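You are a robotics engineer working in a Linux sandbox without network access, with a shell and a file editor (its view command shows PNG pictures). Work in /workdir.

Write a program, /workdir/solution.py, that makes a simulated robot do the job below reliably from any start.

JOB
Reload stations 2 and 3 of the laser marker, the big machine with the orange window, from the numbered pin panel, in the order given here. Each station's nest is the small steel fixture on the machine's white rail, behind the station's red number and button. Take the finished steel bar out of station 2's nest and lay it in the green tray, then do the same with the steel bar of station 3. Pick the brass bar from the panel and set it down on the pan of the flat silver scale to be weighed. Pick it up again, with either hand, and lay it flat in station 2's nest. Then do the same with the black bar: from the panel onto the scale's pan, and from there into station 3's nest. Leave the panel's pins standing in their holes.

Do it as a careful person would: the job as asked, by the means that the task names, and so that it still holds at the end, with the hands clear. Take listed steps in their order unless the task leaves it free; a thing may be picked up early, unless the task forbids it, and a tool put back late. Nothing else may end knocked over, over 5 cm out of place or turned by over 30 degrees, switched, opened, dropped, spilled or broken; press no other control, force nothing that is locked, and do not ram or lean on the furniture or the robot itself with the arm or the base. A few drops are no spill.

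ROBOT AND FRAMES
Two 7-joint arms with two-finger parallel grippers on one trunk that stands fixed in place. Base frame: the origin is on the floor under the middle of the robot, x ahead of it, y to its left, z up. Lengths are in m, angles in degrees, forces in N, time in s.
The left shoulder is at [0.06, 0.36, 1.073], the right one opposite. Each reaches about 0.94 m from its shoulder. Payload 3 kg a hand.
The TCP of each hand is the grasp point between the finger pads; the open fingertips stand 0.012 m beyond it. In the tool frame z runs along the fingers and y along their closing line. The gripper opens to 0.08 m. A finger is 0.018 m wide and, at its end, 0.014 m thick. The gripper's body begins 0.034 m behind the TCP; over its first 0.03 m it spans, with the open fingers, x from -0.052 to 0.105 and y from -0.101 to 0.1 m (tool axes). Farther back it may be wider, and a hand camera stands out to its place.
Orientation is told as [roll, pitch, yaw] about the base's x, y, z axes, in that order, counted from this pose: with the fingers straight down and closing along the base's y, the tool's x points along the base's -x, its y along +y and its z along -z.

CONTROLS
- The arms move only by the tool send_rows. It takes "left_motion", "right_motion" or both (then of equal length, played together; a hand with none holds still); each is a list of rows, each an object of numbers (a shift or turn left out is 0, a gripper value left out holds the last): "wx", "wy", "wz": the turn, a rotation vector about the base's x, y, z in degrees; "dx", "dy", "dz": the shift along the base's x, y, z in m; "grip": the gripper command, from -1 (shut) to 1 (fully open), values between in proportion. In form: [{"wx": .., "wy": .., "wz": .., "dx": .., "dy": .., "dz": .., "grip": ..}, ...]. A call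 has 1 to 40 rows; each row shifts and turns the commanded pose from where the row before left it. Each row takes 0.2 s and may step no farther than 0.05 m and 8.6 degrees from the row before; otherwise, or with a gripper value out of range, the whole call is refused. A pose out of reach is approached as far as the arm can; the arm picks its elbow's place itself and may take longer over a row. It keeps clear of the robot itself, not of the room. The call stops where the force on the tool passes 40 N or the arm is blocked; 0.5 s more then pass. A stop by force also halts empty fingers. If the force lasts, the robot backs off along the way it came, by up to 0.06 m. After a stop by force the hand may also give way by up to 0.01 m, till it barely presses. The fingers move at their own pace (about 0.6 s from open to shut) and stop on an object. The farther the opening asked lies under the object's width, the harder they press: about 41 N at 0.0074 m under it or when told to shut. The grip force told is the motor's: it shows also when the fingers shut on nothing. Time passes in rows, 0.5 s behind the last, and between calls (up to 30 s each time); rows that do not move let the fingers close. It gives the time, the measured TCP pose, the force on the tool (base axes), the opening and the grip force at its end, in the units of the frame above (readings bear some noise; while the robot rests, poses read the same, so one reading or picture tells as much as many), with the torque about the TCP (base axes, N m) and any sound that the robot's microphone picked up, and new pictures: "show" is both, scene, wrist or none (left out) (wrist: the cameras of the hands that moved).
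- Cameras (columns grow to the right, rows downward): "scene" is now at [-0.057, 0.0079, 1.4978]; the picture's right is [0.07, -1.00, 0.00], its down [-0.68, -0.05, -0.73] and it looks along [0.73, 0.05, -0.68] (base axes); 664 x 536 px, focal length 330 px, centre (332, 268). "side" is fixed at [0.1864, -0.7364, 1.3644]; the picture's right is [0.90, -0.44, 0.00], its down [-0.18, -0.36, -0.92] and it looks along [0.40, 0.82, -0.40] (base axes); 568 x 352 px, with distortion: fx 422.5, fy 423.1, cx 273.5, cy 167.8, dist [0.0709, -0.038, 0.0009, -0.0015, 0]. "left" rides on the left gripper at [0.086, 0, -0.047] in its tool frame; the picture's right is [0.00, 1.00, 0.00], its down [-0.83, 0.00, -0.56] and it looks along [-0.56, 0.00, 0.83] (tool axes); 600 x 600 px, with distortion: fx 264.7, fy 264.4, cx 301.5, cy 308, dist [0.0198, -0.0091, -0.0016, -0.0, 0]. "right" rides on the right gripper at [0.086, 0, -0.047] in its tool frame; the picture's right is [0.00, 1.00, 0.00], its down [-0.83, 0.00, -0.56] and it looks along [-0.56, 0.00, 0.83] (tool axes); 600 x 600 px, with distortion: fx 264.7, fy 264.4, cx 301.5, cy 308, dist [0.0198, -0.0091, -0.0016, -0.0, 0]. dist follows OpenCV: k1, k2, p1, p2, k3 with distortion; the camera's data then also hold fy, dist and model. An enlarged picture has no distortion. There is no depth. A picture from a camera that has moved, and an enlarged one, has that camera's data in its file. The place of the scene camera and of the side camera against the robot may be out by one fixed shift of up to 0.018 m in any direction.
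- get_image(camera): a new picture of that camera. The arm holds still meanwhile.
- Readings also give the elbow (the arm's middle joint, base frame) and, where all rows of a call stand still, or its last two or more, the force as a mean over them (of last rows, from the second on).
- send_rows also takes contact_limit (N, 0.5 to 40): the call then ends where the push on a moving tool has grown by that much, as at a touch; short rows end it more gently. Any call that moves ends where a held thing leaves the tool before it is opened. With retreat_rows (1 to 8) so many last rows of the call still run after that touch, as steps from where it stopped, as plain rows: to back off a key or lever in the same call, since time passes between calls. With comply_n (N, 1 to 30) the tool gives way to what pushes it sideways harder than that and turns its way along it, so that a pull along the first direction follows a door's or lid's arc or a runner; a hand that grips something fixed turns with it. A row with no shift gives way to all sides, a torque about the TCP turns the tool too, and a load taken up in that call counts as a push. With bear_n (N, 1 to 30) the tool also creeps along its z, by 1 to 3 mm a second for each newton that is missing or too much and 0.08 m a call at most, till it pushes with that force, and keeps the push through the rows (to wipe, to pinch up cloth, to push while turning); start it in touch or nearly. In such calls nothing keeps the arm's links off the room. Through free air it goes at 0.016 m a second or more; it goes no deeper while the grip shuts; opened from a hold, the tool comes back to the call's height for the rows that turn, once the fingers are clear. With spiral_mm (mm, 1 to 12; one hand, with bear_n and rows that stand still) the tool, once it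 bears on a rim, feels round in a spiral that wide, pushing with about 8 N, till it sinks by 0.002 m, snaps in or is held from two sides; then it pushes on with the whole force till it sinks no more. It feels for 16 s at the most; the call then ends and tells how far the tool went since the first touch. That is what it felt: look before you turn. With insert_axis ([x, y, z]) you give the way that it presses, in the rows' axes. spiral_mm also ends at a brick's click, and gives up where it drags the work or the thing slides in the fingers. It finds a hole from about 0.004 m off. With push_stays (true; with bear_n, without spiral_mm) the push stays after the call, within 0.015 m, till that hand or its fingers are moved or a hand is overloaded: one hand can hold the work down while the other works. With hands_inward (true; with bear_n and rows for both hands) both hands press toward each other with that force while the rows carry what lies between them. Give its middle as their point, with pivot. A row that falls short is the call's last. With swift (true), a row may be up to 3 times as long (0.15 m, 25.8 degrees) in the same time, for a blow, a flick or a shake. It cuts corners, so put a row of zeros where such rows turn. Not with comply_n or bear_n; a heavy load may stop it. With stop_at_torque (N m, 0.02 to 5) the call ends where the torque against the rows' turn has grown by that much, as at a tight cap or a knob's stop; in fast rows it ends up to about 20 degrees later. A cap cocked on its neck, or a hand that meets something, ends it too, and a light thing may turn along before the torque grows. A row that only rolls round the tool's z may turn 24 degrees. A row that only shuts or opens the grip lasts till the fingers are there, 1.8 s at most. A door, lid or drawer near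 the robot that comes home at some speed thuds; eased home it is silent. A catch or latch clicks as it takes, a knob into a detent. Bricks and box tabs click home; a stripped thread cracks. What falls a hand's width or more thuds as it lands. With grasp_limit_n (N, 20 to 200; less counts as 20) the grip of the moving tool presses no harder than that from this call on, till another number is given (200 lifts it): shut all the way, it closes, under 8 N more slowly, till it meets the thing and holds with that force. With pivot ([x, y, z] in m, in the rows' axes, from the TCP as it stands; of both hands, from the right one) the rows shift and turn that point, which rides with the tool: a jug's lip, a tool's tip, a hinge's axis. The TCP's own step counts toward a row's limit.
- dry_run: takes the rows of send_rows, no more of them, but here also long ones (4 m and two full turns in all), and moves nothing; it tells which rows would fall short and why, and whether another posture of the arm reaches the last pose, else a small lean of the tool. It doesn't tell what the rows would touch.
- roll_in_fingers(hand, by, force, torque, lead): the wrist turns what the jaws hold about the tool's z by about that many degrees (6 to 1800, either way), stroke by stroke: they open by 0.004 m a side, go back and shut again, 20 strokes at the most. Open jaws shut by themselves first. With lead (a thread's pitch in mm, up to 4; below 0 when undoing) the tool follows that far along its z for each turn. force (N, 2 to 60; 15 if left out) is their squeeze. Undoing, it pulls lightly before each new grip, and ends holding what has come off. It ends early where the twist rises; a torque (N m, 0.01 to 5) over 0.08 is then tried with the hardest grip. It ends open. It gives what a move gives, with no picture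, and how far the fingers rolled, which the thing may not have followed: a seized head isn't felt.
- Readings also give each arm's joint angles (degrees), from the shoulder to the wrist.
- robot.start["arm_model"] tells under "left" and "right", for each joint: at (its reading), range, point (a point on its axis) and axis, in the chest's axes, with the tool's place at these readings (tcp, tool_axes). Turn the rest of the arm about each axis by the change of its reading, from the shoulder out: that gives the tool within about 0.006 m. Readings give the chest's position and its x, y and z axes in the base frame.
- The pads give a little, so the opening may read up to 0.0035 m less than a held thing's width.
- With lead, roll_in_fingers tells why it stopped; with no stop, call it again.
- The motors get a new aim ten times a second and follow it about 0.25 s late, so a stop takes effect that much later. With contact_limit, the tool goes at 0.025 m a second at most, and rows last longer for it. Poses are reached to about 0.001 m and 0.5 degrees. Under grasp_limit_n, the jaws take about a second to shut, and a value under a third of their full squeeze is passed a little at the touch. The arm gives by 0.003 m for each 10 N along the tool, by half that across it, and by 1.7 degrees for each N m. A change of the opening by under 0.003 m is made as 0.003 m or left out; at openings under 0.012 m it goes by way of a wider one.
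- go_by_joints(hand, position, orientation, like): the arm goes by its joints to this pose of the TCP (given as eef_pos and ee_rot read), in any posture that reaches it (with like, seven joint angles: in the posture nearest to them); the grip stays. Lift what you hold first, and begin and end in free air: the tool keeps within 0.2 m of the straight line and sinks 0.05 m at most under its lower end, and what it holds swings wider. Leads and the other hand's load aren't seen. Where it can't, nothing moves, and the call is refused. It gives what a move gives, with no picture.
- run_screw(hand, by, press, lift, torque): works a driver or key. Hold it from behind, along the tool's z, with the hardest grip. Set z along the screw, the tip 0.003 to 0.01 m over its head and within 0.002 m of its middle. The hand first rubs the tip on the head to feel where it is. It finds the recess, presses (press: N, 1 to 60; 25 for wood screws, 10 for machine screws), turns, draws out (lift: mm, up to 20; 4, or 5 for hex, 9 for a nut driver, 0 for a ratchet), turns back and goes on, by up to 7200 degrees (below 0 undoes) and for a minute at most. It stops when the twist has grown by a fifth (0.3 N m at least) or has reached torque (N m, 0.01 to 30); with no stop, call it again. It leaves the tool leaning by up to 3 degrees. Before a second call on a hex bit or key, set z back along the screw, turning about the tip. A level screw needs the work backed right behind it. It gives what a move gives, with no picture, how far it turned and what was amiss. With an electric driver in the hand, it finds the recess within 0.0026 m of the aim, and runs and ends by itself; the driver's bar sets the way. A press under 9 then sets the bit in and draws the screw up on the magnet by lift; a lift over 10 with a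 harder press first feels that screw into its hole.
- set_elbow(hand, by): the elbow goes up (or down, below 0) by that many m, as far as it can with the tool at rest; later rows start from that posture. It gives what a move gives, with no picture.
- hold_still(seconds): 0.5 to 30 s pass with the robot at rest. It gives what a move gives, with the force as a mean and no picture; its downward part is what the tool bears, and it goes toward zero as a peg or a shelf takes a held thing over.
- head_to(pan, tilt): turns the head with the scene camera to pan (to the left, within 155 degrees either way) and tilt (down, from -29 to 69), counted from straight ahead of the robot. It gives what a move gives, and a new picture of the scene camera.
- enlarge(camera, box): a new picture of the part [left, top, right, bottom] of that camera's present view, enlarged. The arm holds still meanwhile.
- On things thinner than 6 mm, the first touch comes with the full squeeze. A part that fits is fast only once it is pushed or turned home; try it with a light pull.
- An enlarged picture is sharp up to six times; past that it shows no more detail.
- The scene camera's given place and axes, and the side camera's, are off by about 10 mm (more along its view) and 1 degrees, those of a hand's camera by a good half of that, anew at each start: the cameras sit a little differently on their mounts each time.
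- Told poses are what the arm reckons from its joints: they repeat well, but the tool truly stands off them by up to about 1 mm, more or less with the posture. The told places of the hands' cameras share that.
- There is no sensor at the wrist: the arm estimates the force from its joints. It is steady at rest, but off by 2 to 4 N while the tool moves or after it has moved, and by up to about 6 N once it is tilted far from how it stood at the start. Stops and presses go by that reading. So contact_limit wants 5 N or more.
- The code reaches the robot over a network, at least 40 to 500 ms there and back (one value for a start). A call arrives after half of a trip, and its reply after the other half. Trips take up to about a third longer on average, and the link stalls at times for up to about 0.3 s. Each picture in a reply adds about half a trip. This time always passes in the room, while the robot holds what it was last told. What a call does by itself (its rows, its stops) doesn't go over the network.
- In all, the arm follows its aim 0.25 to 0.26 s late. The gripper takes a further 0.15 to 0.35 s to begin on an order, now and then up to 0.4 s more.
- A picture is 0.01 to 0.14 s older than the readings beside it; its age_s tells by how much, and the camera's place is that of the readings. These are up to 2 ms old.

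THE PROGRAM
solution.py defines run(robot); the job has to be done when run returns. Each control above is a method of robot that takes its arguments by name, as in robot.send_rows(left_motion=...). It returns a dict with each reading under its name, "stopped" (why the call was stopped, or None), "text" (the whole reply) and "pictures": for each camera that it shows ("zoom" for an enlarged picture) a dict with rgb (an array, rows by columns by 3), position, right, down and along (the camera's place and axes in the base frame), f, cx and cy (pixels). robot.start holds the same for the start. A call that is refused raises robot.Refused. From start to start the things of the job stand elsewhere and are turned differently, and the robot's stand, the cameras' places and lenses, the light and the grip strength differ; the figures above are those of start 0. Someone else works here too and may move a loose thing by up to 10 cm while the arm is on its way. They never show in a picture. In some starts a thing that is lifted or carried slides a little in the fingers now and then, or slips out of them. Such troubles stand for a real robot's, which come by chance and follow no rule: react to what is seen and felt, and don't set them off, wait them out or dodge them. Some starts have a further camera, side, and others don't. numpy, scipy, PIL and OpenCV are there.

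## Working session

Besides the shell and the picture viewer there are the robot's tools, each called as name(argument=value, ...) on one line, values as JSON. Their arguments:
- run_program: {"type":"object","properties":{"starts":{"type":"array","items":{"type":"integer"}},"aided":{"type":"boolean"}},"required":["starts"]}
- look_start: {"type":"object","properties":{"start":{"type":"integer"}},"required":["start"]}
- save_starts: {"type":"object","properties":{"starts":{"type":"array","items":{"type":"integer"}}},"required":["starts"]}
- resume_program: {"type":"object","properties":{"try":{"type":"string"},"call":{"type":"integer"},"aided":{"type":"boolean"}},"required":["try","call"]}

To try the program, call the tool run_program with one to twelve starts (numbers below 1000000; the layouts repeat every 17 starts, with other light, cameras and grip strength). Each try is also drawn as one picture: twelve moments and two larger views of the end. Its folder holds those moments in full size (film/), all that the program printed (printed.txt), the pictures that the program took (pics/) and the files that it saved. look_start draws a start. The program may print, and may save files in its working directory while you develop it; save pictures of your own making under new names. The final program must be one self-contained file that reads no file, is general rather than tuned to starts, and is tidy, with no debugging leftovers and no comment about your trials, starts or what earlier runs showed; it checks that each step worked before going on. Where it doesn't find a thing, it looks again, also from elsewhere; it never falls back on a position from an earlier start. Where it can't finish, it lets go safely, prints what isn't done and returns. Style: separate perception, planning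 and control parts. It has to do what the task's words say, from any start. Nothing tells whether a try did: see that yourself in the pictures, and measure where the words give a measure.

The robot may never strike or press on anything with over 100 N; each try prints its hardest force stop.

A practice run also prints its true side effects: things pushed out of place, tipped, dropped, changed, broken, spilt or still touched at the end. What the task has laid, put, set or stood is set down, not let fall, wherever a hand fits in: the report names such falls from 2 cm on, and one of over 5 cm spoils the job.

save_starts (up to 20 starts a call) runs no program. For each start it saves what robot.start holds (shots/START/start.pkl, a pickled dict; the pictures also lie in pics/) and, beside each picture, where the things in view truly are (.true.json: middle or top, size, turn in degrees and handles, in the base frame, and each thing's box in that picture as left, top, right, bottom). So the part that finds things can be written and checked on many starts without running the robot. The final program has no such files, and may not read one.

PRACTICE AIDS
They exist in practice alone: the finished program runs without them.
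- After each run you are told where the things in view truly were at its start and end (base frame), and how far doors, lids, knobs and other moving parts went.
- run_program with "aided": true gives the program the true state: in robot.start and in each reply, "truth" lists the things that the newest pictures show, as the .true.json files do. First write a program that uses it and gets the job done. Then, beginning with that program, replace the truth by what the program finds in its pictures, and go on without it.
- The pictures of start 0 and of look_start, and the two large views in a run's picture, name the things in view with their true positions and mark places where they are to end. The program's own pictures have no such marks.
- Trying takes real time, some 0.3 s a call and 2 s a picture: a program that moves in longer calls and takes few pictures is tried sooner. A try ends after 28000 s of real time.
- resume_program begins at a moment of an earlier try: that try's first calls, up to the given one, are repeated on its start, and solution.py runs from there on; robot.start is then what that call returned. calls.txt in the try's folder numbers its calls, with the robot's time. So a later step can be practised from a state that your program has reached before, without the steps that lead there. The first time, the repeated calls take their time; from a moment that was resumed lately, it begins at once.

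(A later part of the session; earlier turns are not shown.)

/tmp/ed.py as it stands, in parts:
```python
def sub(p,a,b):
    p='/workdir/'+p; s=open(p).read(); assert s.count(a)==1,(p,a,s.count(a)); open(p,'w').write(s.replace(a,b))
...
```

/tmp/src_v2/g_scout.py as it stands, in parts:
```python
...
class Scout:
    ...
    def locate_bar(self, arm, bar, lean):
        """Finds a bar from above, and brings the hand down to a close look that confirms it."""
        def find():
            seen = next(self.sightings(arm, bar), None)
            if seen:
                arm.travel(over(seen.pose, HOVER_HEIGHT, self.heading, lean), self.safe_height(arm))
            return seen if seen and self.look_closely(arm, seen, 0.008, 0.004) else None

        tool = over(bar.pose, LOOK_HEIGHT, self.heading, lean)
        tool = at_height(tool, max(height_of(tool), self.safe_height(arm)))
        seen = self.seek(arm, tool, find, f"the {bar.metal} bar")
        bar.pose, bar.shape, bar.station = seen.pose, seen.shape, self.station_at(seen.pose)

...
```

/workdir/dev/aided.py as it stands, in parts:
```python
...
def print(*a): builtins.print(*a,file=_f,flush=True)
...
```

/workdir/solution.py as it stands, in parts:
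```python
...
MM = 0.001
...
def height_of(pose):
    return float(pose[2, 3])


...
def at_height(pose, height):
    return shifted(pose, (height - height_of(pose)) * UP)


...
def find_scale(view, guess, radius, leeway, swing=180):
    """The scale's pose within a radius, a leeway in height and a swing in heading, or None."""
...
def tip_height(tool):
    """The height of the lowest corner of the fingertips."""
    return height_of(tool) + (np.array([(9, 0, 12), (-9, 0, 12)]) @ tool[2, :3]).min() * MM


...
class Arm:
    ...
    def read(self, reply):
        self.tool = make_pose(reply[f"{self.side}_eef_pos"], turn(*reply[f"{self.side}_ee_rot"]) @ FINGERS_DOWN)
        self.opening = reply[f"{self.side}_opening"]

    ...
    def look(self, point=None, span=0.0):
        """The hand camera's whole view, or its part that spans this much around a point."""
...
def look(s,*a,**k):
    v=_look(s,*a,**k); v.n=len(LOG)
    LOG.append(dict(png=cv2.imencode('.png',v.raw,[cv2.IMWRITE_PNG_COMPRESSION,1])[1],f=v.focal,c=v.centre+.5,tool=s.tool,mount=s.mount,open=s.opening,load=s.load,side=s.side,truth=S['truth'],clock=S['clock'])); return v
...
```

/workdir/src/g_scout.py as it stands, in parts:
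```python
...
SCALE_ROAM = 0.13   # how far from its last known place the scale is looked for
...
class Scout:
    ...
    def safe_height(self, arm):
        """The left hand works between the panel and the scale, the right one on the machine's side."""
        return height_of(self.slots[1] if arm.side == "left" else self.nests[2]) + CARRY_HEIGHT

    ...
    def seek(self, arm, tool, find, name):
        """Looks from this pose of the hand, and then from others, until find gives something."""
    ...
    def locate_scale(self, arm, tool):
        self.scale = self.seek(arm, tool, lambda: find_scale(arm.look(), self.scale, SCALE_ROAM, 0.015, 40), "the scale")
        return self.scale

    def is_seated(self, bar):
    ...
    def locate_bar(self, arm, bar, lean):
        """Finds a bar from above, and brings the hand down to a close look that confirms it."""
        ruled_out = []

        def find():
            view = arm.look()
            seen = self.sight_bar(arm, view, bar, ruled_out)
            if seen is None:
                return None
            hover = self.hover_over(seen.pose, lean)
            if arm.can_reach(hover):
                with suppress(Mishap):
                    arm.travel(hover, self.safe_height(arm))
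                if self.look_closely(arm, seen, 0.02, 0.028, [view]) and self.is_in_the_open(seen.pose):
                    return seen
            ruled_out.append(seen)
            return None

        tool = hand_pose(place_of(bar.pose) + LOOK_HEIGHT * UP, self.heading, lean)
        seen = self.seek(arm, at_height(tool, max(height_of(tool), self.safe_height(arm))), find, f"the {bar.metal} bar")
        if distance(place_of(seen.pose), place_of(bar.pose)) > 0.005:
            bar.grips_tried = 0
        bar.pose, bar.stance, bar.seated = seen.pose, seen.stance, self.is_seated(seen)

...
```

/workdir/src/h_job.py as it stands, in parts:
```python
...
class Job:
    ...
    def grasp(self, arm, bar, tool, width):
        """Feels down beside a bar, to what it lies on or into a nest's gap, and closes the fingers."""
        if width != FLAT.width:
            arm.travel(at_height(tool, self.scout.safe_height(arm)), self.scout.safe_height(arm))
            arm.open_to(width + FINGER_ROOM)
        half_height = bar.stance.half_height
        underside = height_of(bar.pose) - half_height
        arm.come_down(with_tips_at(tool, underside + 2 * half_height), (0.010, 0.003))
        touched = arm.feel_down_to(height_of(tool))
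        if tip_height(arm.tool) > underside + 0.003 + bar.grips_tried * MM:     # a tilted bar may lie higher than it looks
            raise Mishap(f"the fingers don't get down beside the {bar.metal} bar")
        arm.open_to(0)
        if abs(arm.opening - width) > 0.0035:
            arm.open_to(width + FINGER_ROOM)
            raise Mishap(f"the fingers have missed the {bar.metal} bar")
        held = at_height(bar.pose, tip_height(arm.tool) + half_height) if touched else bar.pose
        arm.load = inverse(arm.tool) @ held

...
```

```bash
cd /workdir; cat src/a_head.py src/b_shapes.py src/e_plan.py
```

```text
"""Reload stations 2 and 3 of the laser marker.

The finished steel bars go from the nests into the green tray. The brass bar
and the black bar go from the pin panel over the scale into the nests.

The file has these parts: geometry, the shapes of the things, perception,
planning, control and the job itself. Lengths are in m, angles in degrees, and
a pose is a 4 x 4 matrix in the base frame unless said otherwise.
"""
from contextlib import suppress
from dataclasses import dataclass
from functools import cached_property, partial
from itertools import islice

import cv2
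import numpy as np
from scipy.spatial import cKDTree
from scipy.spatial.transform import Rotation

# ----------------------------------------------------------------------------
# Geometry
# ----------------------------------------------------------------------------

MM = 0.001
UP = np.array([0.0, 0.0, 1.0])
FINGERS_DOWN = np.diag([-1.0, 1.0, -1.0])


def make_pose(position=(0, 0, 0), axes=np.eye(3)):
    pose = np.eye(4)
    pose[:3, :3], pose[:3, 3] = axes, position
    return pose


def turn(x=0.0, y=0.0, z=0.0):
    """The rotation by these angles about x, y and z, in that order."""
    return Rotation.from_euler("xyz", [x, y, z], degrees=True).as_matrix()


def place_of(pose):
    return pose[:3, 3]


def height_of(pose):
    return float(pose[2, 3])


def heading_of(pose):
    """The direction of the pose's x axis, seen from above."""
    return float(np.degrees(np.arctan2(pose[1, 0], pose[0, 0])))


def inverse(pose):
    return make_pose(-pose[:3, :3].T @ pose[:3, 3], pose[:3, :3].T)


def transform(pose, points):
    return np.asarray(points) @ pose[:3, :3].T + pose[:3, 3]


def shifted(pose, shift):
    return make_pose(place_of(pose) + shift, pose[:3, :3])


def at_height(pose, height):
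    return shifted(pose, (height - height_of(pose)) * UP)


def unit(vectors):
    return vectors / (np.linalg.norm(vectors, axis=-1, keepdims=True) + 1e-12)


def distance(a, b):
    return float(np.linalg.norm(np.subtract(a, b)))


def angle_between(a, b):
    """The angle of the rotation from one pose to another."""
    return float(np.degrees(Rotation.from_matrix(a[:3, :3] @ b[:3, :3].T).magnitude()))


def spaced(limit, step):
    """Values from -limit to limit, with zero among them."""
    count = round(limit / step)
    return np.arange(-count, count + 1) * step


def grid_points(centre, length, width, count=9):
    """Points all over a level rectangle that is given in mm."""
    shares = np.linspace(-0.5, 0.5, count)
    return np.array([np.add(centre, (a * length, b * width, 0)) for a in shares for b in shares]) * MM


class Outline:
    """Points along the edges of a thing, in its own frame.

    Each point has its edge's direction and the normals of the two faces that
    meet there. An edge shows when one of these faces is turned to the camera.
    """

    def __init__(self, points, tangents, faces=None):
        self.points = np.asarray(points, float)
        self.tangents = unit(np.broadcast_to(tangents, self.points.shape).astype(float))
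        faces = np.zeros((2, 3)) if faces is None else faces
        self.faces = np.broadcast_to(faces, (len(self.points), 2, 3))

    def __add__(self, other):
        return Outline(np.vstack([self.points, other.points]),
                       np.vstack([self.tangents, other.tangents]),
                       np.vstack([self.faces, other.faces]))

    def moved(self, pose):
        axes = pose[:3, :3].T
        return Outline(transform(pose, self.points), self.tangents @ axes, self.faces @ axes)

    def part(self, keep):
        return Outline(self.points[keep], self.tangents[keep], self.faces[keep])

    def facing(self, eye):
        """For each point, how many of its two faces are turned to the eye."""
        return (np.einsum("nfk,nk->nf", self.faces, eye - self.points) >= 0).sum(axis=1)


def joined(outlines):
    first, *others = outlines
    return sum(others, first)


def line(start, end, step, faces=None):
    """A straight edge, given in mm."""
    start, end = np.array(start, float), np.array(end, float)
    count = max(2, round(distance(start, end) / step))
    shares = (np.arange(count)[:, None] + 0.5) / count
    return Outline((start + shares * (end - start)) * MM, end - start, faces)


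def arc(centre, radius, step, first=0, last=360):
    """A level circle or a part of it, given in mm."""
    count = max(3, round(np.radians(last - first) * radius / step))
    angles = np.radians(first + (last - first) * (np.arange(count) + 0.5) / count)
    cos, sin, zero = np.cos(angles), np.sin(angles), np.zeros(count)
    return Outline((centre + radius * np.c_[cos, sin, zero]) * MM, np.c_[-sin, cos, zero])


def rectangle(centre, length, width, step, radius=0):
    """A level rectangle, given in mm, with corners of this radius."""
    parts = []
    for side, (a, b) in enumerate(2 * [(length / 2, width / 2), (width / 2, length / 2)]):
        edge = line((a, radius - b, 0), (a, b - radius, 0), step)
        if radius:
            edge += arc(np.array([a - radius, b - radius, 0]), radius, step, 0, 90)
        parts.append(edge.moved(make_pose(np.multiply(centre, MM), turn(z=90 * side))))
    return joined(parts)


def box(size, step):
    """The twelve edges of a box about the origin, given in mm."""
    axes, parts = np.eye(3), []
    for along in range(3):
        for a in (axes[along - 1], -axes[along - 1]):
            for b in (axes[along - 2], -axes[along - 2]):
                ends = [(a + b + sign * axes[along]) * size / 2 for sign in (-1, 1)]
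                parts.append(line(*ends, step[along], np.array([a, b])))
    return joined(parts)


# ----------------------------------------------------------------------------
# The shapes of the things (mm)
# ----------------------------------------------------------------------------

# Edges of the finger on the tool's +y side, with y counted from its pad's face.
FINGER_EDGES = [
    ((8.83, 9.45, 11.26), (9.02, 9.40, -3.84)),
    ((6.65, 1.25, 12.05), (7.65, 13.15, 11.46)),
    ((8.74, 14.30, 10.44), (8.95, 14.37, -3.86)),
    ((7.38, 8.01, -5.30), (-7.62, 8.00, -5.27)),
    ((-8.64, 0.99, -4.73), (-8.73, 7.49, -4.85)),
    ((-8.95, 8.33, -5.84), (-10.02, 15.49, -18.24)),
    ((9.05, 15.64, -5.26), (10.54, 24.06, -20.12)),
    ((9.09, 8.02, -5.36), (10.37, 16.89, -20.79)),
    ((10.39, 12.99, -22.17), (10.31, 15.99, -22.14)),
]
# Blocks that cover this finger: two levels (half width, y from, y to, z) each.
FINGER_BLOCKS = [
    ((9.5, -0.3, 15, 12.5), (9.5, -0.3, 15, -5.5)),
    ((10, 7, 17, -4), (12, 14, 27, -21)),
    ((12, 9, 27, -21), (14, 9, 40, -34)),
]
PALM = [(x, y, z) for x, z in ((8, -33), (-52, -33), (-52, -70)) for y in (-130, 130)]
HAND_UNDERSIDE = grid_points((26.5, 0, -34), 157, 202)


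def finger_outline(opening):
    half = np.array([0, opening / MM / 2, 0])
    return joined(line((start + half) * mirror, (end + half) * mirror, 0.5)
                  for mirror in ([1, 1, 1], [1, -1, 1]) for start, end in FINGER_EDGES)


def shank_points(opening):
    """Points on the grey shanks of the fingers."""
    return np.array([(9.8, side * (opening / MM / 2 + y - 0.55 * z), z)
                     for y in (7, 9, 11) for z in range(-17, -8, 2) for side in (1, -1)]) * MM


def hand_blocks(opening):
    """Corners of blocks that cover what the hand camera sees of its own hand."""
    blocks = [[(x, side * (y + opening / MM / 2), z)
               for half, *ys, z in levels for x in (-half, half) for y in ys]
              for levels in FINGER_BLOCKS for side in (1, -1)]
    return [np.array(block) * MM for block in blocks + [PALM]]


BAR_LENGTH, BAR_WIDTH, BAR_THICKNESS = 70.0, 13.0, 6.0
HALF_HEIGHT = BAR_THICKNESS * MM / 2


class Stance:
    """The shape of a bar that lies this wide and high. Its frame lies in its middle, with x along it."""

    def __init__(self, width, height):
        self.width, self.half_height = width * MM, height * MM / 2
        size = np.array([BAR_LENGTH, width, height]) - 0.3  # its edges are slightly rounded
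        x, y, z = size / 2
        self.outline = box(size, step=(1.2, 0.4, 0.8))
        self.sides = [[self.outline.part((self.outline.faces.sum(axis=1) == (*side, level)).all(axis=1))
                       for level in (1, -1)] for side in ((1, 0), (-1, 0), (0, 1), (0, -1))]   # upper and lower edge
        self.beyond_ends = joined(line((end * 1.1, side, z), (end * 1.5, side, z), 1)
                                  for end in (-x, x) for side in (-y, y))
        self.top_lanes = np.array([[(along, lane, z) for along in spaced(x - 4, 0.5)]
                                   for lane in (-y / 2, 0, y / 2)]) * MM


FLAT, ON_EDGE = Stance(BAR_WIDTH, BAR_THICKNESS), Stance(BAR_THICKNESS, BAR_WIDTH)

# A nest's frame is that of a bar seated in it, with y toward the station's number.
SEAT = dict(length=76, width=15.8)
NEST_CONTROLS = [((-12, 80, 0), 17), ((0, -50, 0), 15), ((0, -70, 0), 15)]  # start button and jaws: place, radius
MACHINE_CORNERS = np.array([(-900, -900, -900), (900, -15, 900)]) * MM    # all that lies behind the nests
RAIL_CORNERS = np.array([(-900, -900, -900), (900, 100, -21)]) * MM
GUIDE_SCREWS = [np.array([x, y, 1.8]) for x in (-25, 25) for y in (-15, 15)]
NEST_SCREWS = joined(arc(centre, 1.25, 0.25) for centre in GUIDE_SCREWS)
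NEST = joined([arc(centre, 1.25, 0.5) + arc(centre - 0.7 * UP, 2.5, 1) for centre in GUIDE_SCREWS]
              + [rectangle((x, y, 0.8), 17, 12.5, 2) for x in (-25, 25) for y in (-13.75, 13.75)]
              + [rectangle((x, 0, 2), 3.4, 12.6, 1) for x in (-38.3, 38.3)])

# The scale's frame lies on the middle of its pan, with y toward the display.
PAN = dict(length=140, width=140)
TARE_BUTTON, TARE_RADIUS = np.array([-55.5, 104.5, 1.5]), 8.7
TARE = arc(TARE_BUTTON, TARE_RADIUS, 1)
SCALE = rectangle((0, 18.3, 0), 168, 218.5, 4, radius=18) + rectangle((0, 104.5, 0), 60, 24, 2) + TARE

# The tray's frame lies on the middle of its floor, with x across it.
TRAY_FLOOR = dict(length=92, width=182)
TRAY = box(np.array([99.5, 189.5, 11.0]), step=(3, 3, 20)).moved(make_pose(1.5 * MM * UP))


@dataclass
class Row:
    """A row of red number discs, each beside the place of a bar."""
    diameter: float
    pitch: tuple    # from one bar's place to that of the next number
    offset: tuple   # from a bar's place to its disc


RAIL = Row(27.0, (-250.0, 0, 0), (40.4, 72.5, -37.5))
PANEL = Row(25.6, (0, 71.3, 0), (-59.5, 0, -3.0))
SLOT_PINS = [((x, y, 0), 3) for x in (-27, 27) for y in (-10, 10)]     # place, radius
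PANEL_CORNERS = np.array([(-170, -177, -200), (63, 177, -3)]) * MM     # from the place of number 3

# The digits 1 to 5 as printed on the discs. A cell is 0.09 of the disc's radius.
DIGITS = """
..........  ..........  ..........  ..........  ..........
.....##...  ...####...  ...####...  ....####..  ..######..
...####...  ..######..  ..######..  ...#####..  .#######..
..#####...  .########.  .########.  ...#####..  .######...
..#####...  .###..###.  .###..###.  ..##.###..  .###......
....###...  .###..###.  ......###.  ..##.###..  .######...
....###...  .....####.  ....####..  ..##.###..  .#######..
....###...  .....###..  ....###...  .###.###..  .###.####.
....###...  ....####..  ....####..  .##..###..  ......###.
....###...  ...####...  ......###.  .##..###..  ......###.
....###...  ...###....  .###..###.  .########.  .###..###.
....###...  ..###.....  .###..###.  .########.  .###..###.
....###...  .#######..  .########.  .########.  .########.
....###...  .########.  ..######..  .....###..  ..######..
....###...  .########.  ...####...  .....###..  ...####...
..........  ..........  ..........  ..........  ..........
"""


# ----------------------------------------------------------------------------
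# Planning
# ----------------------------------------------------------------------------

FULL_OPENING = 0.08
FINGER_ROOM = 0.012     # by which the opening exceeds a bar as the fingers go down beside it
FINGER_GAP = BAR_WIDTH * MM + FINGER_ROOM
LOOK_HEIGHT = 0.10      # of the TCP over a thing, for a wide look
HOVER_HEIGHT = 0.035    # of the TCP over a thing, for a close look
CARRY_HEIGHT = 0.045    # of the TCP over the highest place on the way
GRIP_HEIGHT = 0.003     # of the TCP over a bar's middle, where there is room under the bar
LEANS = (0, 4, 8, 12, 16)

# Where the hands wait, and from where they look over the work area: hand, TCP, heading.
REST = {"left": (0.46, 0.45, 1.14), "right": (0.52, -0.33, 1.12)}
SURVEY = [
    ("left", (0.58, 0.30, 1.18), 0),
    ("right", (0.64, -0.28, 1.18), 0),
    ("right", (0.48, 0.00, 1.18), 0),
    ("left", (0.50, 0.20, 1.18), 45),
    ("right", (0.58, -0.18, 1.20), 45),
    ("right", (0.50, -0.40, 1.18), -20),
    ("left", (0.56, 0.45, 1.18), -20),
    ("left", (0.60, 0.10, 1.20), 0),
    ("right", (0.45, -0.12, 1.16), 20),
]

# From where a hand looks at a thing, in turn: shifts along the hand's heading, to its left and up.
OUTLOOKS = np.array([(0, 0, 0), (0, 0.03, 0.03), (-0.03, 0, 0.06), (-0.04, 0.06, 0.10), (0, -0.02, 0.12)])

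# The grips on a bar, the best first, as shift along it and turn: across its middle, by both ends, near an end.
GRIPS = [(0, 0), (0, 90), (-0.026, 0), (0.026, 0), (-0.033, 0), (0.033, 0)]

# Where in its frame a nest is aimed at, in turn, until the bar goes in.
NEST_AIMS = np.array([(0, 0, 0), (0, 0, 0), (0, 0.8, 0), (0, -0.8, 0), (1.3, 0, 0), (-1.3, 0, 0)]) * MM


def hand_pose(position, heading, lean=0.0):
    """Fingers down and closing across the heading, with their tips leaning toward it."""
    return make_pose(position, turn(y=-lean, z=heading) @ FINGERS_DOWN)


def nearest_heading(pose, heading):
    """Of a bar's two headings, the one that is nearer to this."""
    return heading + (heading_of(pose) - heading + 90) % 180 - 90


def facing(pose, heading):
    """A level pose, turned round if that brings it nearer to this heading."""
    return make_pose(place_of(pose), turn(z=nearest_heading(pose, heading)))


def over(pose, height, heading, lean):
    """The hand at this height over a bar's pose, ready to close on it. Crosswise, it points to the right."""
    return hand_pose(place_of(pose) + height * UP, nearest_heading(pose, heading - 20), lean)


def outlooks(tool):
    axes = turn(z=heading_of(tool) + 180)
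    return [shifted(tool, axes @ shift) for shift in OUTLOOKS]


def tip_height(tool):
    """The height of the lowest corner of the fingertips."""
    return height_of(tool) + (np.array([(9, 0, 12), (-9, 0, 12)]) @ tool[2, :3]).min() * MM


def with_tips_at(tool, height):
    return shifted(tool, (height - tip_height(tool)) * UP)


def holding_at(spot, load, heading):
    """The pose of the hand, nearest to this heading, that brings its load level and square onto a spot."""
    tools = [spot @ make_pose(axes=turn(z=angle)) @ inverse(load) for angle in range(0, 360, 90)]
    return min(tools, key=partial(angle_between, hand_pose(place_of(spot), heading)))


def grip_at(bar, stance, grip, heading, lean):
    """The hand's pose for one of the grips on a bar, and the width on which it closes."""
    along, angle = grip
    tool = over(bar @ make_pose((along, 0, 0), turn(z=angle)), GRIP_HEIGHT, heading, lean)
    return tool, BAR_LENGTH * MM if angle else stance.width


def fits_a_nest(load, stance):
    """Whether a bar is held flat and across its middle, as the gap in a nest calls for."""
    return stance is FLAT and abs(load[1, 0]) < 0.5 and abs(place_of(inverse(load))[0]) < 0.0075


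def fingers_miss(tool, width, obstacles):
    """Whether fingers that close on this width stay off each (place, radius), seen from above."""
    tips = transform(tool, np.vstack([grid_points((0, side * (width / MM / 2 + 10), 12), 18, 20) for side in (-1, 1)]))
    return all(np.linalg.norm((tips - place)[:, :2], axis=1).min() > radius + 4 * MM for place, radius in obstacles)


def in_block(points, frame, corners, margin):
    """Whether any of the points lies in the block between two corners in a frame, grown by the margin."""
    points = transform(inverse(frame), points)
    return bool(((points > corners[0] - margin) & (points < corners[1] + margin)).all(axis=-1).any())


def lying_on(surface, offset=(0, 0)):
    """The pose of a bar that lies on a surface, along its x axis."""
    return surface @ make_pose((*offset, HALF_HEIGHT))


def lies_within(bar, surface, length, width):
    """Whether a bar lies flat on a surface, wholly inside this size in mm."""
    corners = transform(inverse(surface) @ bar, grid_points((0, 0, -BAR_THICKNESS / 2), BAR_LENGTH, BAR_WIDTH, 2))
    return bool((np.abs(corners / MM) < (length / 2, width / 2, 4.5)).all())
```

```bash
cd /workdir; sed -n '45,75p' runs/022_start45/trace.txt | cut -c1-250; sed -n '130,145p' runs/022_start45/calls.txt | cut -c1-250
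```

```text
 146.9 120  > reload 
 146.9 120   > pick right brass(600.4 40.4 896.6 h46.2) 8
 150.0 123    - find_bars  = (601.2 39.6 896.6 h45.9) s0.86 n226 #40  r0.2 l0.000 ERR [ 0.6 -1.1 -0.4] -0.1 tilt 1 
 154.1 127    - find_bars  = (600.7 39.9 896.1 h46.1) s0.96 n226 #41  r0.02 l0.028 ERR [ 0.5 -0.6 -0.9] 0.1 tilt 1 
 154.1 133    > grasp right brass(601.1 39.6 896.1 h45.9) (601.1 39.6 899.1 h-134.1) 0.013 ERR [ 0.5 -1.  -0.9] -0.1 tilt 1
 159.1 135     - come_down  = None miss [-0.3 -0.   0.2] 0.27 goal (601.1 39.6 912.3 h-134.1) 
 162.4 136     - feel_to  = True (601.2 39.2 907.6 h-134.2) tips 894.5 
 163.7 137   > put_in_nest right brass(601.1 39.6 896.1 h45.9)
 167.3 140    STOP stopped in row 9 (right hand): the held thing left the tool; the commanded pose 
 167.3 140    HEARD heard: thud
 167.3 140   ! put_in_nest Slipped('the bar slipped out of the fingers')
 167.3 140   > pick right brass(791.7 -138.5 955.2 h45.5) 8
 168.7 141    HEARD heard: thud
 170.1 144    - find_bars  = None #42  r0.2 l0.028  cpu4
 170.1 144    - find_bars  = None #42 E r0.2 l0.028  cpu4
 179.5 147    - find_bars  = None #43  r0.2 l0.028  cpu4
 179.5 147    - find_bars  = None #43 E r0.2 l0.028  cpu4
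 188.8 150    - find_bars  = None #44  r0.2 l0.028  
 188.8 150    - find_bars  = None #44 E r0.2 l0.028  
 196.0 153    - find_bars  = None #45  r0.2 l0.028  
 196.0 153    - find_bars  = (831.0 -195.5 918.7 h-38.8) s0.62 n264 #45 E r0.2 l0.028 ERR [ 173.6 -370.9   36.7] 6.2 tilt 0 
 205.8 157    - find_bars  = None #46 E r0.02 l0.028  
 205.8 158   ! pick Trouble('the brass bar is not in sight')
 205.8 158  ! reload Trouble('the brass bar is not in sight')
 205.8 158  > finish 
 212.6 160  END
130 155.8 s dry_run
131 156.0 s dry_run
132 156.1 s dry_run
133 156.2 s dry_run
134 157.8 s send_rows
135 159.1 s send_rows
136 162.4 s send_rows
137 163.7 s send_rows
138 163.8 s dry_run
139 165.1 s send_rows
140 167.3 s send_rows
141 168.7 s send_rows
142 168.9 s dry_run
143 170.1 s send_rows
144 170.2 s enlarge
145 178.4 s dry_run
```

View /workdir/runs/022_start45/film.png

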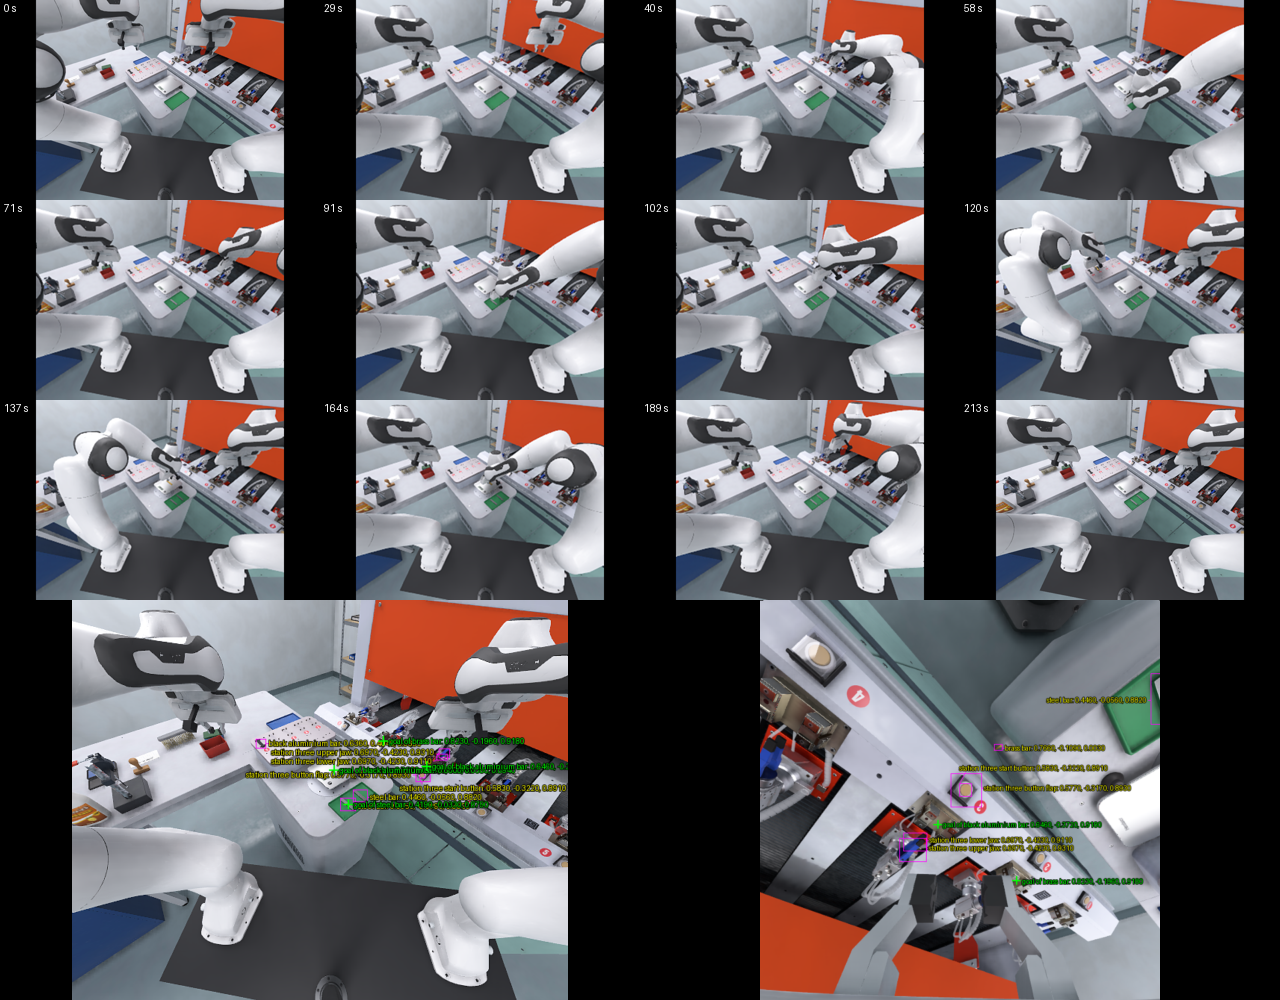

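```bash
cd /workdir; cat src/c_view.py
```

```text
# ----------------------------------------------------------------------------
# Perception: pictures and the fitting of outlines
# ----------------------------------------------------------------------------

def edge_tensor(image, blur):
    """The colour gradient as a complex picture: squared strength, doubled angle."""
    smooth = cv2.GaussianBlur(image.astype(np.float32), (0, 0), blur)
    across = cv2.Sobel(smooth, cv2.CV_32F, 1, 0, scale=0.125)
    down = cv2.Sobel(smooth, cv2.CV_32F, 0, 1, scale=0.125)
    return np.atleast_3d((across + 1j * down) ** 2).mean(axis=2)


def sample(image, pixels):
    pixels = pixels.astype(np.float32)
    return cv2.remap(image, pixels[..., 0], pixels[..., 1], cv2.INTER_LINEAR,
                     borderMode=cv2.BORDER_REPLICATE)


def camera_pose(picture):
    axes = np.stack([picture["right"], picture["down"], picture["along"]], axis=1)
    return make_pose(picture["position"], Rotation.from_matrix(axes).as_matrix())


class View:
    """A picture without distortion, its camera's pose and colour cast, and what the hand hides."""

    def __init__(self, picture, pose, cast=1.0):
        self.raw = np.asarray(picture["rgb"], np.uint8)
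        self.pose, self.cast = pose, cast
        self.focal = picture["f"]
        self.centre = np.array([picture["cx"], picture["cy"]]) - 0.5
        self.size = np.array(self.raw.shape[1::-1])
        self.hidden = np.zeros(self.raw.shape[:2], np.uint8)

    @cached_property
    def rgb(self):
        """The picture without its colour cast. A colour that is cut off counts as the strongest."""
        rgb = self.raw / self.cast
        return np.where(self.raw > 245, rgb.max(axis=2, keepdims=True), rgb).astype(np.float32)

    def project(self, points):
        local = (points - place_of(self.pose)) @ self.pose[:3, :3]
        return self.centre + self.focal * local[..., :2] / np.maximum(local[..., 2:], 1e-3)

    def ray(self, pixel):
        return unit(self.pose[:3, :3] @ np.append((pixel - self.centre) / self.focal, 1))

    def on_level(self, pixel, height):
        origin, ray = place_of(self.pose), self.ray(pixel)
        return origin + ray * (height - origin[2]) / min(ray[2], -1e-3)

    def pixel_size(self, point):
        """The length that one pixel spans at this point."""
        return max((point - place_of(self.pose)) @ self.pose[:3, 2], 0.02) / self.focal

    def hide(self, corners):
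        hull = cv2.convexHull(np.clip(self.project(corners), -9999, 9999).astype(np.int32))
        cv2.fillConvexPoly(self.hidden, hull, 1)

    def shows(self, pixels):
        inside = ((pixels > 3) & (pixels < self.size - 4)).all(axis=-1)
        columns, rows = np.moveaxis(np.clip(pixels, 0, self.size - 1).astype(int), -1, 0)
        return inside & (self.hidden[rows, columns] == 0)

    def colours(self, points):
        """The colours at those of the points that show."""
        pixels = self.project(points)
        return sample(self.rgb, pixels[None])[0][self.shows(pixels)]

    @cached_property
    def edges(self):
        """Places and normals of the edge points, to a fraction of a pixel."""
        tensor = edge_tensor(self.raw, 1.0)
        strength = np.sqrt(np.abs(tensor))
        angle = np.angle(tensor) / 2
        normals = np.dstack([np.cos(angle), np.sin(angle)])
        grid = np.dstack(np.meshgrid(np.arange(self.size[0]), np.arange(self.size[1])))
        before, behind = sample(strength, grid - normals), sample(strength, grid + normals)
        noise = np.percentile(strength, 25)
        keep = (strength >= before) & (strength > behind) & (strength > max(1.0, 5 * noise))
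        before, peak, behind = before[keep], strength[keep], behind[keep]
        offset = 0.5 * (behind - before) / (2 * peak - before - behind + 1e-6)
        return grid[keep] + offset[:, None] * normals[keep], normals[keep]

    @cached_property
    def edge_tree(self):
        return cKDTree(self.edge_keys(*self.edges))

    @staticmethod
    def edge_keys(pixels, normals):
        x, y = normals.T
        return np.c_[pixels, 6 * (x * x - y * y), 12 * x * y]

    def faces(self, outline):
        return outline.facing(place_of(self.pose)) > 0

    def trace(self, outline):
        """The outline in the picture: pixels and normals."""
        pixels = self.project(outline.points)
        along = unit(self.project(outline.points + 1e-4 * outline.tangents) - pixels)
        return pixels, np.c_[-along[:, 1], along[:, 0]]

    def match(self, outline):
        """For the outline's points that show: index, normal and the way to the nearest like edge."""
        pixels, normals = self.trace(outline)
        index = np.flatnonzero(self.faces(outline) & self.shows(pixels))
        pixels, normals = pixels[index], normals[index]
        places, edge_normals = self.edges
        if not len(places):
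            return index, normals, np.full(len(index), 99.0)
        nearest = self.edge_tree.query(self.edge_keys(pixels, normals))[1]
        gap = places[nearest] - pixels
        alike = np.abs((edge_normals[nearest] * normals).sum(axis=1)) > 0.92
        across = (gap * normals).sum(axis=1)
        beside = np.abs(gap[:, 0] * normals[:, 1] - gap[:, 1] * normals[:, 0]) < 2 + np.abs(across)
        return index, normals, np.where(alike & beside, across, 99.0)


class MaskView(View):
    """A view of one colour alone, in which a thing shows only by its silhouette."""

    def __init__(self, view, mask):
        vars(self).update({name: vars(view)[name] for name in ("pose", "focal", "centre", "size", "hidden")})
        self.raw = 255 * mask[..., None].astype(np.uint8)

    def faces(self, outline):
        return outline.facing(place_of(self.pose)) == 1


@dataclass
class Fit:
    """A pose and the share of the outline in sight that lies on edges of the pictures."""
    pose: np.ndarray
    support: float
    seen: int


ANY_WAY = np.ones(6, bool)
UNROLLED = np.array([1, 1, 1, 0, 1, 1], bool)
LEVEL = np.array([1, 1, 1, 0, 0, 1], bool)
IN_PLANE = np.array([1, 1, 0, 0, 0, 1], bool)


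def stepped(pose, step):
    """The pose after a shift and a turn in its own frame."""
    return pose @ make_pose(step[:3], Rotation.from_rotvec(step[3:]).as_matrix())


def fit_outline(pairs, pose, free=LEVEL, reach=4.0):
    """Moves the pose until the outline of each (view, outline) pair lies on the view's edges."""
    damping = np.diag(np.array([4e5, 4e5, 4e5, 400, 400, 400])[free])
    for tolerance in [*np.geomspace(reach, 0.8, 9), 0.7, 0.7, 0.7]:
        normal_matrix, right_side = damping.copy(), np.zeros(free.sum())
        for view, outline in pairs:
            index, normals, gaps = view.match(outline.moved(pose))
            points = outline.points[index]
            pixels = view.project(transform(pose, points))
            slopes = np.stack([
                ((view.project(transform(stepped(pose, 1e-5 * way), points)) - pixels) * normals).sum(axis=1)
                for way in np.eye(6)[free]], axis=1) / 1e-5
            weights = np.clip(1 - (gaps / (2.5 * tolerance)) ** 2, 0, 1) ** 2
            normal_matrix += slopes.T @ (weights[:, None] * slopes)
            right_side += slopes.T @ (weights * gaps)
        step = np.zeros(6)
        step[free] = np.linalg.solve(normal_matrix, right_side)
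        pose = stepped(pose, step)
    return rate_outline(pairs, pose)


def rate_outline(pairs, pose):
    misses = np.concatenate([view.match(outline.moved(pose))[2]
                             / max(1.2, 0.25 * MM / view.pixel_size(place_of(pose)))
                             for view, outline in pairs])
    return Fit(pose, float(np.exp(-0.5 * misses ** 4).sum() / max(len(misses), 1)), len(misses))


def edge_map(view, plane, pixels, normals, half, cell):
    """Lays edge points of a view on the plane's grid: complex, with doubled angles."""
    def on_plane(pixels):
        camera = inverse(plane) @ view.pose
        rays = np.c_[(pixels - view.centre) / view.focal, np.ones(len(pixels))] @ camera[:3, :3].T
        reach = -camera[2, 3] / rays[:, 2]
        return (camera[:2, 3] + rays[:, :2] * np.where(reach > 0, reach, 1e3)[:, None]) @ [1, 1j]

    places = on_plane(pixels)
    ways = on_plane(pixels + 0.1 * np.c_[-normals[:, 1], normals[:, 0]]) - places
    cells = np.round(np.c_[places.imag, places.real] / cell).astype(int) + half
    inside = ((cells >= 0) & (cells <= 2 * half)).all(axis=1)
    grid = np.zeros((2 * half + 1, 2 * half + 1), np.complex64)
    lengths = np.minimum(10 * np.abs(ways) / cell, 1)
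    np.add.at(grid, tuple(cells[inside].T), (lengths * np.exp(2j * np.angle(ways)))[inside])
    return np.dstack([grid.real, grid.imag]) / np.maximum(np.abs(grid), 1)[..., None]


def search_outline(view, outline, guess, radius, cell, headings=(0,), heights=(0,), count=6):
    """The poses that best suit the view's edges, within a radius in the xy plane of the guess."""
    extent = int(1.3 * np.linalg.norm(outline.points, axis=1).max() / cell) + 2
    spread = int(radius / cell)
    pixels, normals = view.edges
    keep = view.shows(pixels)
    found = []
    for height in heights:
        plane = guess @ make_pose((0, 0, height))
        edges = edge_map(view, plane, pixels[keep], normals[keep], spread + extent, cell)
        edges = cv2.GaussianBlur(edges, (0, 0), 0.9)
        edges /= np.maximum(np.linalg.norm(edges, axis=2, keepdims=True), 0.35)  # many edges count as one
        for heading in headings:
            placed = outline.moved(plane @ make_pose(axes=turn(z=heading)))
            placed = placed.part(view.faces(placed))
            shape = edge_map(view, plane, *view.trace(placed), extent, cell)
            shape /= np.linalg.norm(shape, axis=2, keepdims=True) + 1e-6
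            mean = shape.sum(axis=(0, 1)) / np.square(shape).sum()
            shape *= 1 - shape @ mean[:, None]  # the rarer direction, as of a bar's ends, counts for more
            scores = cv2.matchTemplate(edges, shape, cv2.TM_CCORR) / np.linalg.norm(shape, axis=2).sum()
            rows, columns = np.nonzero(scores == cv2.dilate(scores, np.ones((3, 3))))
            peaks = np.c_[scores[rows, columns], (columns - spread) * cell, (rows - spread) * cell]
            found += [(*peak, height, heading) for peak in peaks[np.argsort(-peaks[:, 0])[:count]].tolist()]
    return [guess @ make_pose(shift, turn(z=heading)) for _, *shift, heading in sorted(found, reverse=True)[:count]]


def best_fit(pairs, poses, free=LEVEL, reach=4.0):
    return max((fit_outline(pairs, pose, free, reach) for pose in poses), key=lambda fit: fit.support)
```

```bash
cd /workdir; cat src/d_find.py; cat build.sh
```

```text
# ----------------------------------------------------------------------------
# Perception: the things
# ----------------------------------------------------------------------------

BAR_SUPPORT = 0.55  # the least rating of a fit that is taken for a bar


def find_camera_mount(shots, told_mount):
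    """The hand camera's pose in the tool frame, from (picture, opening) shots of the fingers."""
    pairs = [(View(picture, told_mount), finger_outline(opening)) for picture, opening in shots]
    plane = make_pose(axes=told_mount[:3, :3])
    view, fingers = pairs[-1]
    poses = search_outline(view, fingers.moved(inverse(plane)), plane, 20 * MM, 0.8 * MM,
                           heights=spaced(27 * MM, 3 * MM))
    poses = [fit_outline(pairs[-1:], pose @ inverse(plane), ANY_WAY, 6).pose for pose in poses]
    fit = best_fit(pairs, poses, ANY_WAY)
    return inverse(fit.pose) @ told_mount if fit.support > 0.7 else None


def find_colour_cast(picture, opening, mount):
    """The hand camera's gain for each colour."""
    grey = np.median(View(picture, mount).colours(shank_points(opening)), axis=0) + 1
    return grey / grey[1]


def hand_view(picture, tool, opening, mount, cast):
    view = View(picture, tool @ mount, cast)
    for block in hand_blocks(opening):
        view.hide(transform(tool, block))
    return view


@dataclass
class Disc:
    """A red number disc: its number, the ray to it and the angle that it spans."""
    number: int
    origin: np.ndarray
    ray: np.ndarray
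    span: float

    def place(self, row):
        return self.origin + self.ray * row.diameter * MM / self.span


def redness(rgb):
    rgb = cv2.GaussianBlur(rgb, (0, 0), 0.7)
    return rgb[..., 0] - rgb[..., 1:].mean(axis=2)


def oval_blobs(mask):
    """Contour, centre and axes of those blobs of a mask that are nearly ellipses."""
    for contour in cv2.findContours(mask.astype(np.uint8), cv2.RETR_EXTERNAL, cv2.CHAIN_APPROX_NONE)[0]:
        if len(contour) >= 16:
            centre, axes, _ = cv2.fitEllipse(contour)
            if min(axes) > 0.35 * max(axes) and 0.8 < cv2.contourArea(contour) / (np.pi / 4 * np.prod(axes)) < 1.1:
                yield contour[:, 0].astype(float), np.array(centre), axes


def find_red_spots(view):
    """Pixels at which a number disc may lie."""
    red, spots = redness(view.rgb), []
    for level in (90, 60, 35, 22):
        mask = cv2.morphologyEx((red > level).astype(np.uint8), cv2.MORPH_CLOSE, np.ones((3, 3)))
        for _, centre, axes in oval_blobs(mask):
            depth = RAIL.diameter * MM * view.focal / max(axes)
            if 0.15 < depth < 0.7 and view.shows(centre) and all(distance(centre, s) > 6 for s in spots):
                spots.append(centre)
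    return spots


def read_digit(paleness_at):
    """The digit on a disc, or None. The function gives the paleness at points of the unit circle."""
    def standard(values):
        return unit(values - values.mean(axis=-1, keepdims=True))

    cells = np.array([[list(digit) for digit in text.split()] for text in DIGITS.strip().split("\n")]) == "#"
    shapes = standard(np.array([cv2.GaussianBlur(cells[:, k].astype(float), (0, 0), 0.5).ravel() for k in range(5)]))
    grid = 0.09 * np.dstack(np.meshgrid(np.arange(10) - 4.5, np.arange(16) - 7.5)).reshape(-1, 2)
    turned = np.array([grid @ turn(z=angle)[:2, :2] for angle in range(0, 360, 4)])
    likeness = (standard(paleness_at(turned)) @ shapes.T).max(axis=0)
    second, best = np.sort(likeness)[-2:]
    return int(likeness.argmax()) + 1 if best > 0.75 and best > second + 0.06 else None


def read_disc(view, pixel):
    """The number disc at this pixel of an enlarged view, or None."""
    red = redness(view.rgb)
    column, row = np.clip(pixel, 30, view.size - 31).astype(int)
    level = np.percentile(red[row - 30:row + 30, column - 30:column + 30], 80)
    for contour, centre, axes in oval_blobs(red > 0.5 * (level + max(np.median(red), 0))):
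        if level < 20 or distance(centre, pixel) > 0.3 * min(axes):
            continue
        origin, ray = place_of(view.pose), view.ray(centre)
        across = unit(np.cross(view.pose[:3, 1], ray))
        plane = np.array([across, np.cross(ray, across)])
        rays = np.array([view.ray(point) for point in contour])
        rim = rays @ plane.T / (rays @ ray)[:, None]
        middle, spans, angle = (np.array(part) for part in cv2.fitEllipse(rim.astype(np.float32) * 1000))
        middle, stretch = middle / 1000, turn(z=angle)[:2, :2] * spans / 2000
        if np.linalg.norm(np.linalg.solve(stretch, (rim - middle).T), axis=0).std() > 0.025:
            continue
        number = read_digit(lambda points: -sample(
            red, view.project(origin + ray + (points @ stretch.T + middle) @ plane)))
        if number:
            return Disc(number, origin, ray, spans.max() / 1000 + 1 / view.focal)
    return None


def find_row(discs, row):
    """The places of the bars along a row, as {number: pose}, and the numbers that were read."""
    numbers = np.array([disc.number for disc in discs])
    places = np.array([disc.place(row) for disc in discs])
    pitch, members = np.multiply(row.pitch, MM), []
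    for a, b in zip(*np.nonzero(numbers[:, None] < numbers)):
        step = (places[b] - places[a]) / (numbers[b] - numbers[a])
        level = abs(places[b, 2] - places[a, 2]) < 0.02
        if level and abs(np.linalg.norm(step) / np.linalg.norm(pitch) - 1) < 0.08:
            misses = np.linalg.norm(places[a] + np.outer(numbers - numbers[a], step) - places, axis=1)
            members = max(members, list(np.flatnonzero(misses < 0.02)), key=len)
    if not members:
        return {}, set()
    step, first = np.polyfit(numbers[members], places[members], 1)
    heading = np.degrees(np.arctan2(step[1], step[0]) - np.arctan2(pitch[1], pitch[0]))
    middle = numbers[members].mean()
    frame = make_pose(first + middle * step, turn(z=heading)) @ make_pose(np.multiply(row.offset, -MM))
    return ({number: frame @ make_pose((number - middle) * pitch) for number in range(1, 6)},
            set(numbers[members].tolist()))


def find_nest(view, guess, radius):
    """The nest's pose near a guess, from its outline and at last from its four screws, or None."""
    poses = [guess]
    if radius > 2 * MM:
        poses = search_outline(view, NEST, guess, radius, MM, (-3, 0, 3), spaced(radius, 3 * MM))
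    rough = best_fit([(view, NEST)], poses, LEVEL, 5)
    fit = fit_outline([(view, NEST_SCREWS)], rough.pose, LEVEL, 3)
    all_four = fit.seen > 0.85 * len(NEST_SCREWS.points)
    return fit.pose if all_four and rough.support > 0.45 and fit.support > 0.7 else None


def greenness(rgb):
    rgb = np.asarray(rgb, float)
    return (rgb[..., 1] - np.maximum(rgb[..., 0], rgb[..., 2])) / (rgb[..., 1] + 20)


def well_seen(fit, outline, share, support):
    return fit.seen > share * len(outline.points) and fit.support > support


def find_tray(view, level, leeway):
    """The green tray's pose, with its floor within the leeway of this level, or None."""
    count, labels, stats, centres = cv2.connectedComponentsWithStats((greenness(view.rgb) > 0.14).astype(np.uint8))
    if count < 2:
        return None
    largest = 1 + stats[1:, cv2.CC_STAT_AREA].argmax()
    green, guess = MaskView(view, labels == largest), make_pose(view.on_level(centres[largest], level))
    poses = search_outline(green, TRAY, guess, 0.06 + leeway, 3 * MM, range(0, 180, 3), spaced(leeway, 0.012))
    fit = best_fit([(green, TRAY)], poses, LEVEL if leeway else IN_PLANE)
    floor = view.colours(transform(fit.pose, grid_points((0, 0, 0), **TRAY_FLOOR)))
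    return fit.pose if well_seen(fit, TRAY, 0.3, 0.6) and np.mean(greenness(floor) > 0.1) > 0.6 else None


def find_scale(view, guess, radius, leeway, swing=180):
    """The scale's pose within a radius, a leeway in height and a swing in heading, or None."""
    poses = search_outline(view, SCALE, guess, radius, 4 * MM, spaced(swing, 4), spaced(leeway, 0.015))
    fit = best_fit([(view, SCALE)], poses, LEVEL if leeway else IN_PLANE)
    tilted = fit_outline([(view, SCALE)], fit.pose, ANY_WAY)
    button = rate_outline([(view, TARE)], tilted.pose)
    is_scale = well_seen(tilted, SCALE, 0.6, 0.65) and button.support > 0.3 and tilted.pose[2, 2] > 0.995
    return fit.pose if is_scale else None


def has_colour(view, pose, stance, metal):
    """Whether the top of a bar at this pose has the colour of that metal."""
    colours = view.colours(transform(pose, stance.top_lanes.reshape(-1, 3)))
    if len(colours) < 150:
        return False
    colour = red, green, blue = np.median(colours, axis=0)
    yellow = (min(red, green) - blue) / (green + 20) > 0.15
    if metal == "brass":
        return yellow or (colour * view.cast)[:2].min() > 220   # glare washes its colour out
    return not yellow and np.ptp(colour) < 0.3 * (colour.max() + 20) and (metal == "steel" or green < 130)


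def is_plain(view, pose, stance):
    """Whether the top of a bar at this pose shows no marks, but for what may cover one side of it."""
    pixels = view.project(transform(pose, stance.top_lanes))
    grey, shown = sample(view.raw, pixels).mean(axis=2), view.shows(pixels)
    bends = (2 * grey[:, 4:-4] - grey[:, 8:] - grey[:, :-8]) * (shown[:, 8:] & shown[:, :-8])
    return np.median(bends.std(axis=1)) < 17


def rate_bar(view, fit, stance):
    """A fit rated anew: a bar shows an edge on each of its four sides, and none runs on past its ends."""
    def support(outline, unseen):
        rated = rate_outline([(view, outline)], fit.pose)
        return unseen + (rated.support - unseen) * rated.seen / len(outline.points)

    sides = np.mean([max(support(upper, 0.6), support(lower, 0)) for upper, lower in stance.sides])
    running_on = support(stance.beyond_ends, 0)
    return Fit(fit.pose, (fit.support + sides) / 2 - max(running_on - 0.15, 0), fit.seen)


def find_bars(view, metal, stance, guess, radius, leeway, swing=90, possible=lambda pose: True):
    """The fits of a bar of this metal at possible poses near a guess, the best first."""
    def suits(pose):
        return (abs(height_of(pose) - height_of(guess)) < leeway + 3 * MM and possible(pose)
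                and has_colour(view, pose, stance, metal))

    cell = max(0.8 * MM, 1.5 * view.pixel_size(place_of(guess)), radius / 120)
    heights = spaced(leeway, 0.05 * (height_of(view.pose) - height_of(guess)))
    poses = search_outline(view, stance.outline, guess, radius, cell, spaced(swing, 3), heights, 300)
    fits = [fit_outline([(view, stance.outline)], pose, LEVEL if leeway else IN_PLANE)
            for pose in islice(filter(suits, poses), 24)]
    fits = [rate_bar(view, fit, stance) for fit in fits if suits(fit.pose) and is_plain(view, fit.pose, stance)]
    return [fit for fit in sorted(fits, key=lambda fit: -fit.support) if fit.support > BAR_SUPPORT]


def find_held_bar(view, metal, guess):
    """The pose of a flat bar that may have slid and dipped a little between the pads, or else the guess."""
    rough = [fit.pose for fit in find_bars(view, metal, FLAT, guess, 0.008, 0.006, swing=0)]
    fits = [fit_outline([(view, FLAT.outline)], pose, UNROLLED, 14) for pose in rough[:4] + [guess]]
    best = max((rate_bar(view, fit, FLAT) for fit in fits), key=lambda fit: fit.support)
    return best.pose if best.support > BAR_SUPPORT else guess


#!/bin/sh
cd /workdir; cat src/[a-y]_*.py > solution.py; [ "$1" = dev ] && cat dev/recorder.py >> solution.py; python3 -c "import ast;ast.parse(open('solution.py').read())"; wc -l solution.py
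```

```bash
cd /workdir; cp -r src /tmp/src_v4; cat > /tmp/tidy.py <<'EOF'
exec(open('/tmp/ed.py').read())
sub('src/h_job.py', """        if tip_height(arm.tool) > underside + 0.003 + bar.grips_tried * MM:     # a tilted bar may lie higher than it looks
""", """        allowance = 0.003 + bar.grips_tried * MM    # a tilted bar may lie higher than it looks
        if tip_height(arm.tool) > underside + allowance:
""")
sub('src/g_scout.py', """        self.scale = self.seek(arm, tool, lambda: find_scale(arm.look(), self.scale, SCALE_ROAM, 0.015, 40), "the scale")
""", """        self.scale = self.seek(
            arm, tool, lambda: find_scale(arm.look(), self.scale, SCALE_ROAM, 0.015, 40), "the scale")
""")
sub('src/g_scout.py', """        seen = self.seek(arm, at_height(tool, max(height_of(tool), self.safe_height(arm))), find, f"the {bar.metal} bar")
""", """        tool = at_height(tool, max(height_of(tool), self.safe_height(arm)))
        seen = self.seek(arm, tool, find, f"the {bar.metal} bar")
""")
import glob
files = sorted(glob.glob('src/[a-y]_*.py'))
for f in files:
    t = open(f).read().rstrip('\n') + '\n'
    if f != files[-1]:
        t += '\n\n'
    open(f, 'w').write(t)
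EOF
python3 /tmp/tidy.py; ./build.sh; awk 'length>120{print FILENAME": "FNR": "length}' solution.py
python3 - <<'EOF'
import ast,re,collections
src=open('/workdir/solution.py').read()
tree=ast.parse(src)
names=set()
for n in ast.walk(tree):
    if isinstance(n,(ast.FunctionDef,ast.ClassDef)): names.add(n.name)
    if isinstance(n,ast.Name) and isinstance(n.ctx,ast.Store): names.add(n.id)
    if isinstance(n,ast.Attribute) and isinstance(n.ctx,ast.Store): names.add(n.attr)
    if isinstance(n,ast.alias): names.add((n.asname or n.name))
    if isinstance(n,ast.arg): names.add(n.arg)
for n in sorted(names):
    c=len(re.findall(r'\b'+re.escape(n)+r'\b',src))
    if c<2: print('unused',n)
print(re.findall(r'open\(|pickle|truth|import os|trace\.txt',src))
print(len(re.findall(r'\n\n\n\n',src)), 'quad newlines'); print([i+1 for i,l in enumerate(src.split('\n')) if l!=l.rstrip()])
EOF
python3 -m pyflakes solution.py 2>&1 | head; grep -n "print(" solution.py
```

```text
1393 solution.py
unused __add__
unused run
['open(', 'open(', 'open(']
0 quad newlines
[]
python3.13: No module named pyflakes
1276:                print(f"The {arm.side} hand is not back at rest: {trouble}.")
1391:            print(f"Stopped: {trouble}. Not done: {'; '.join(name for name, _ in steps[done:])}.")
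```

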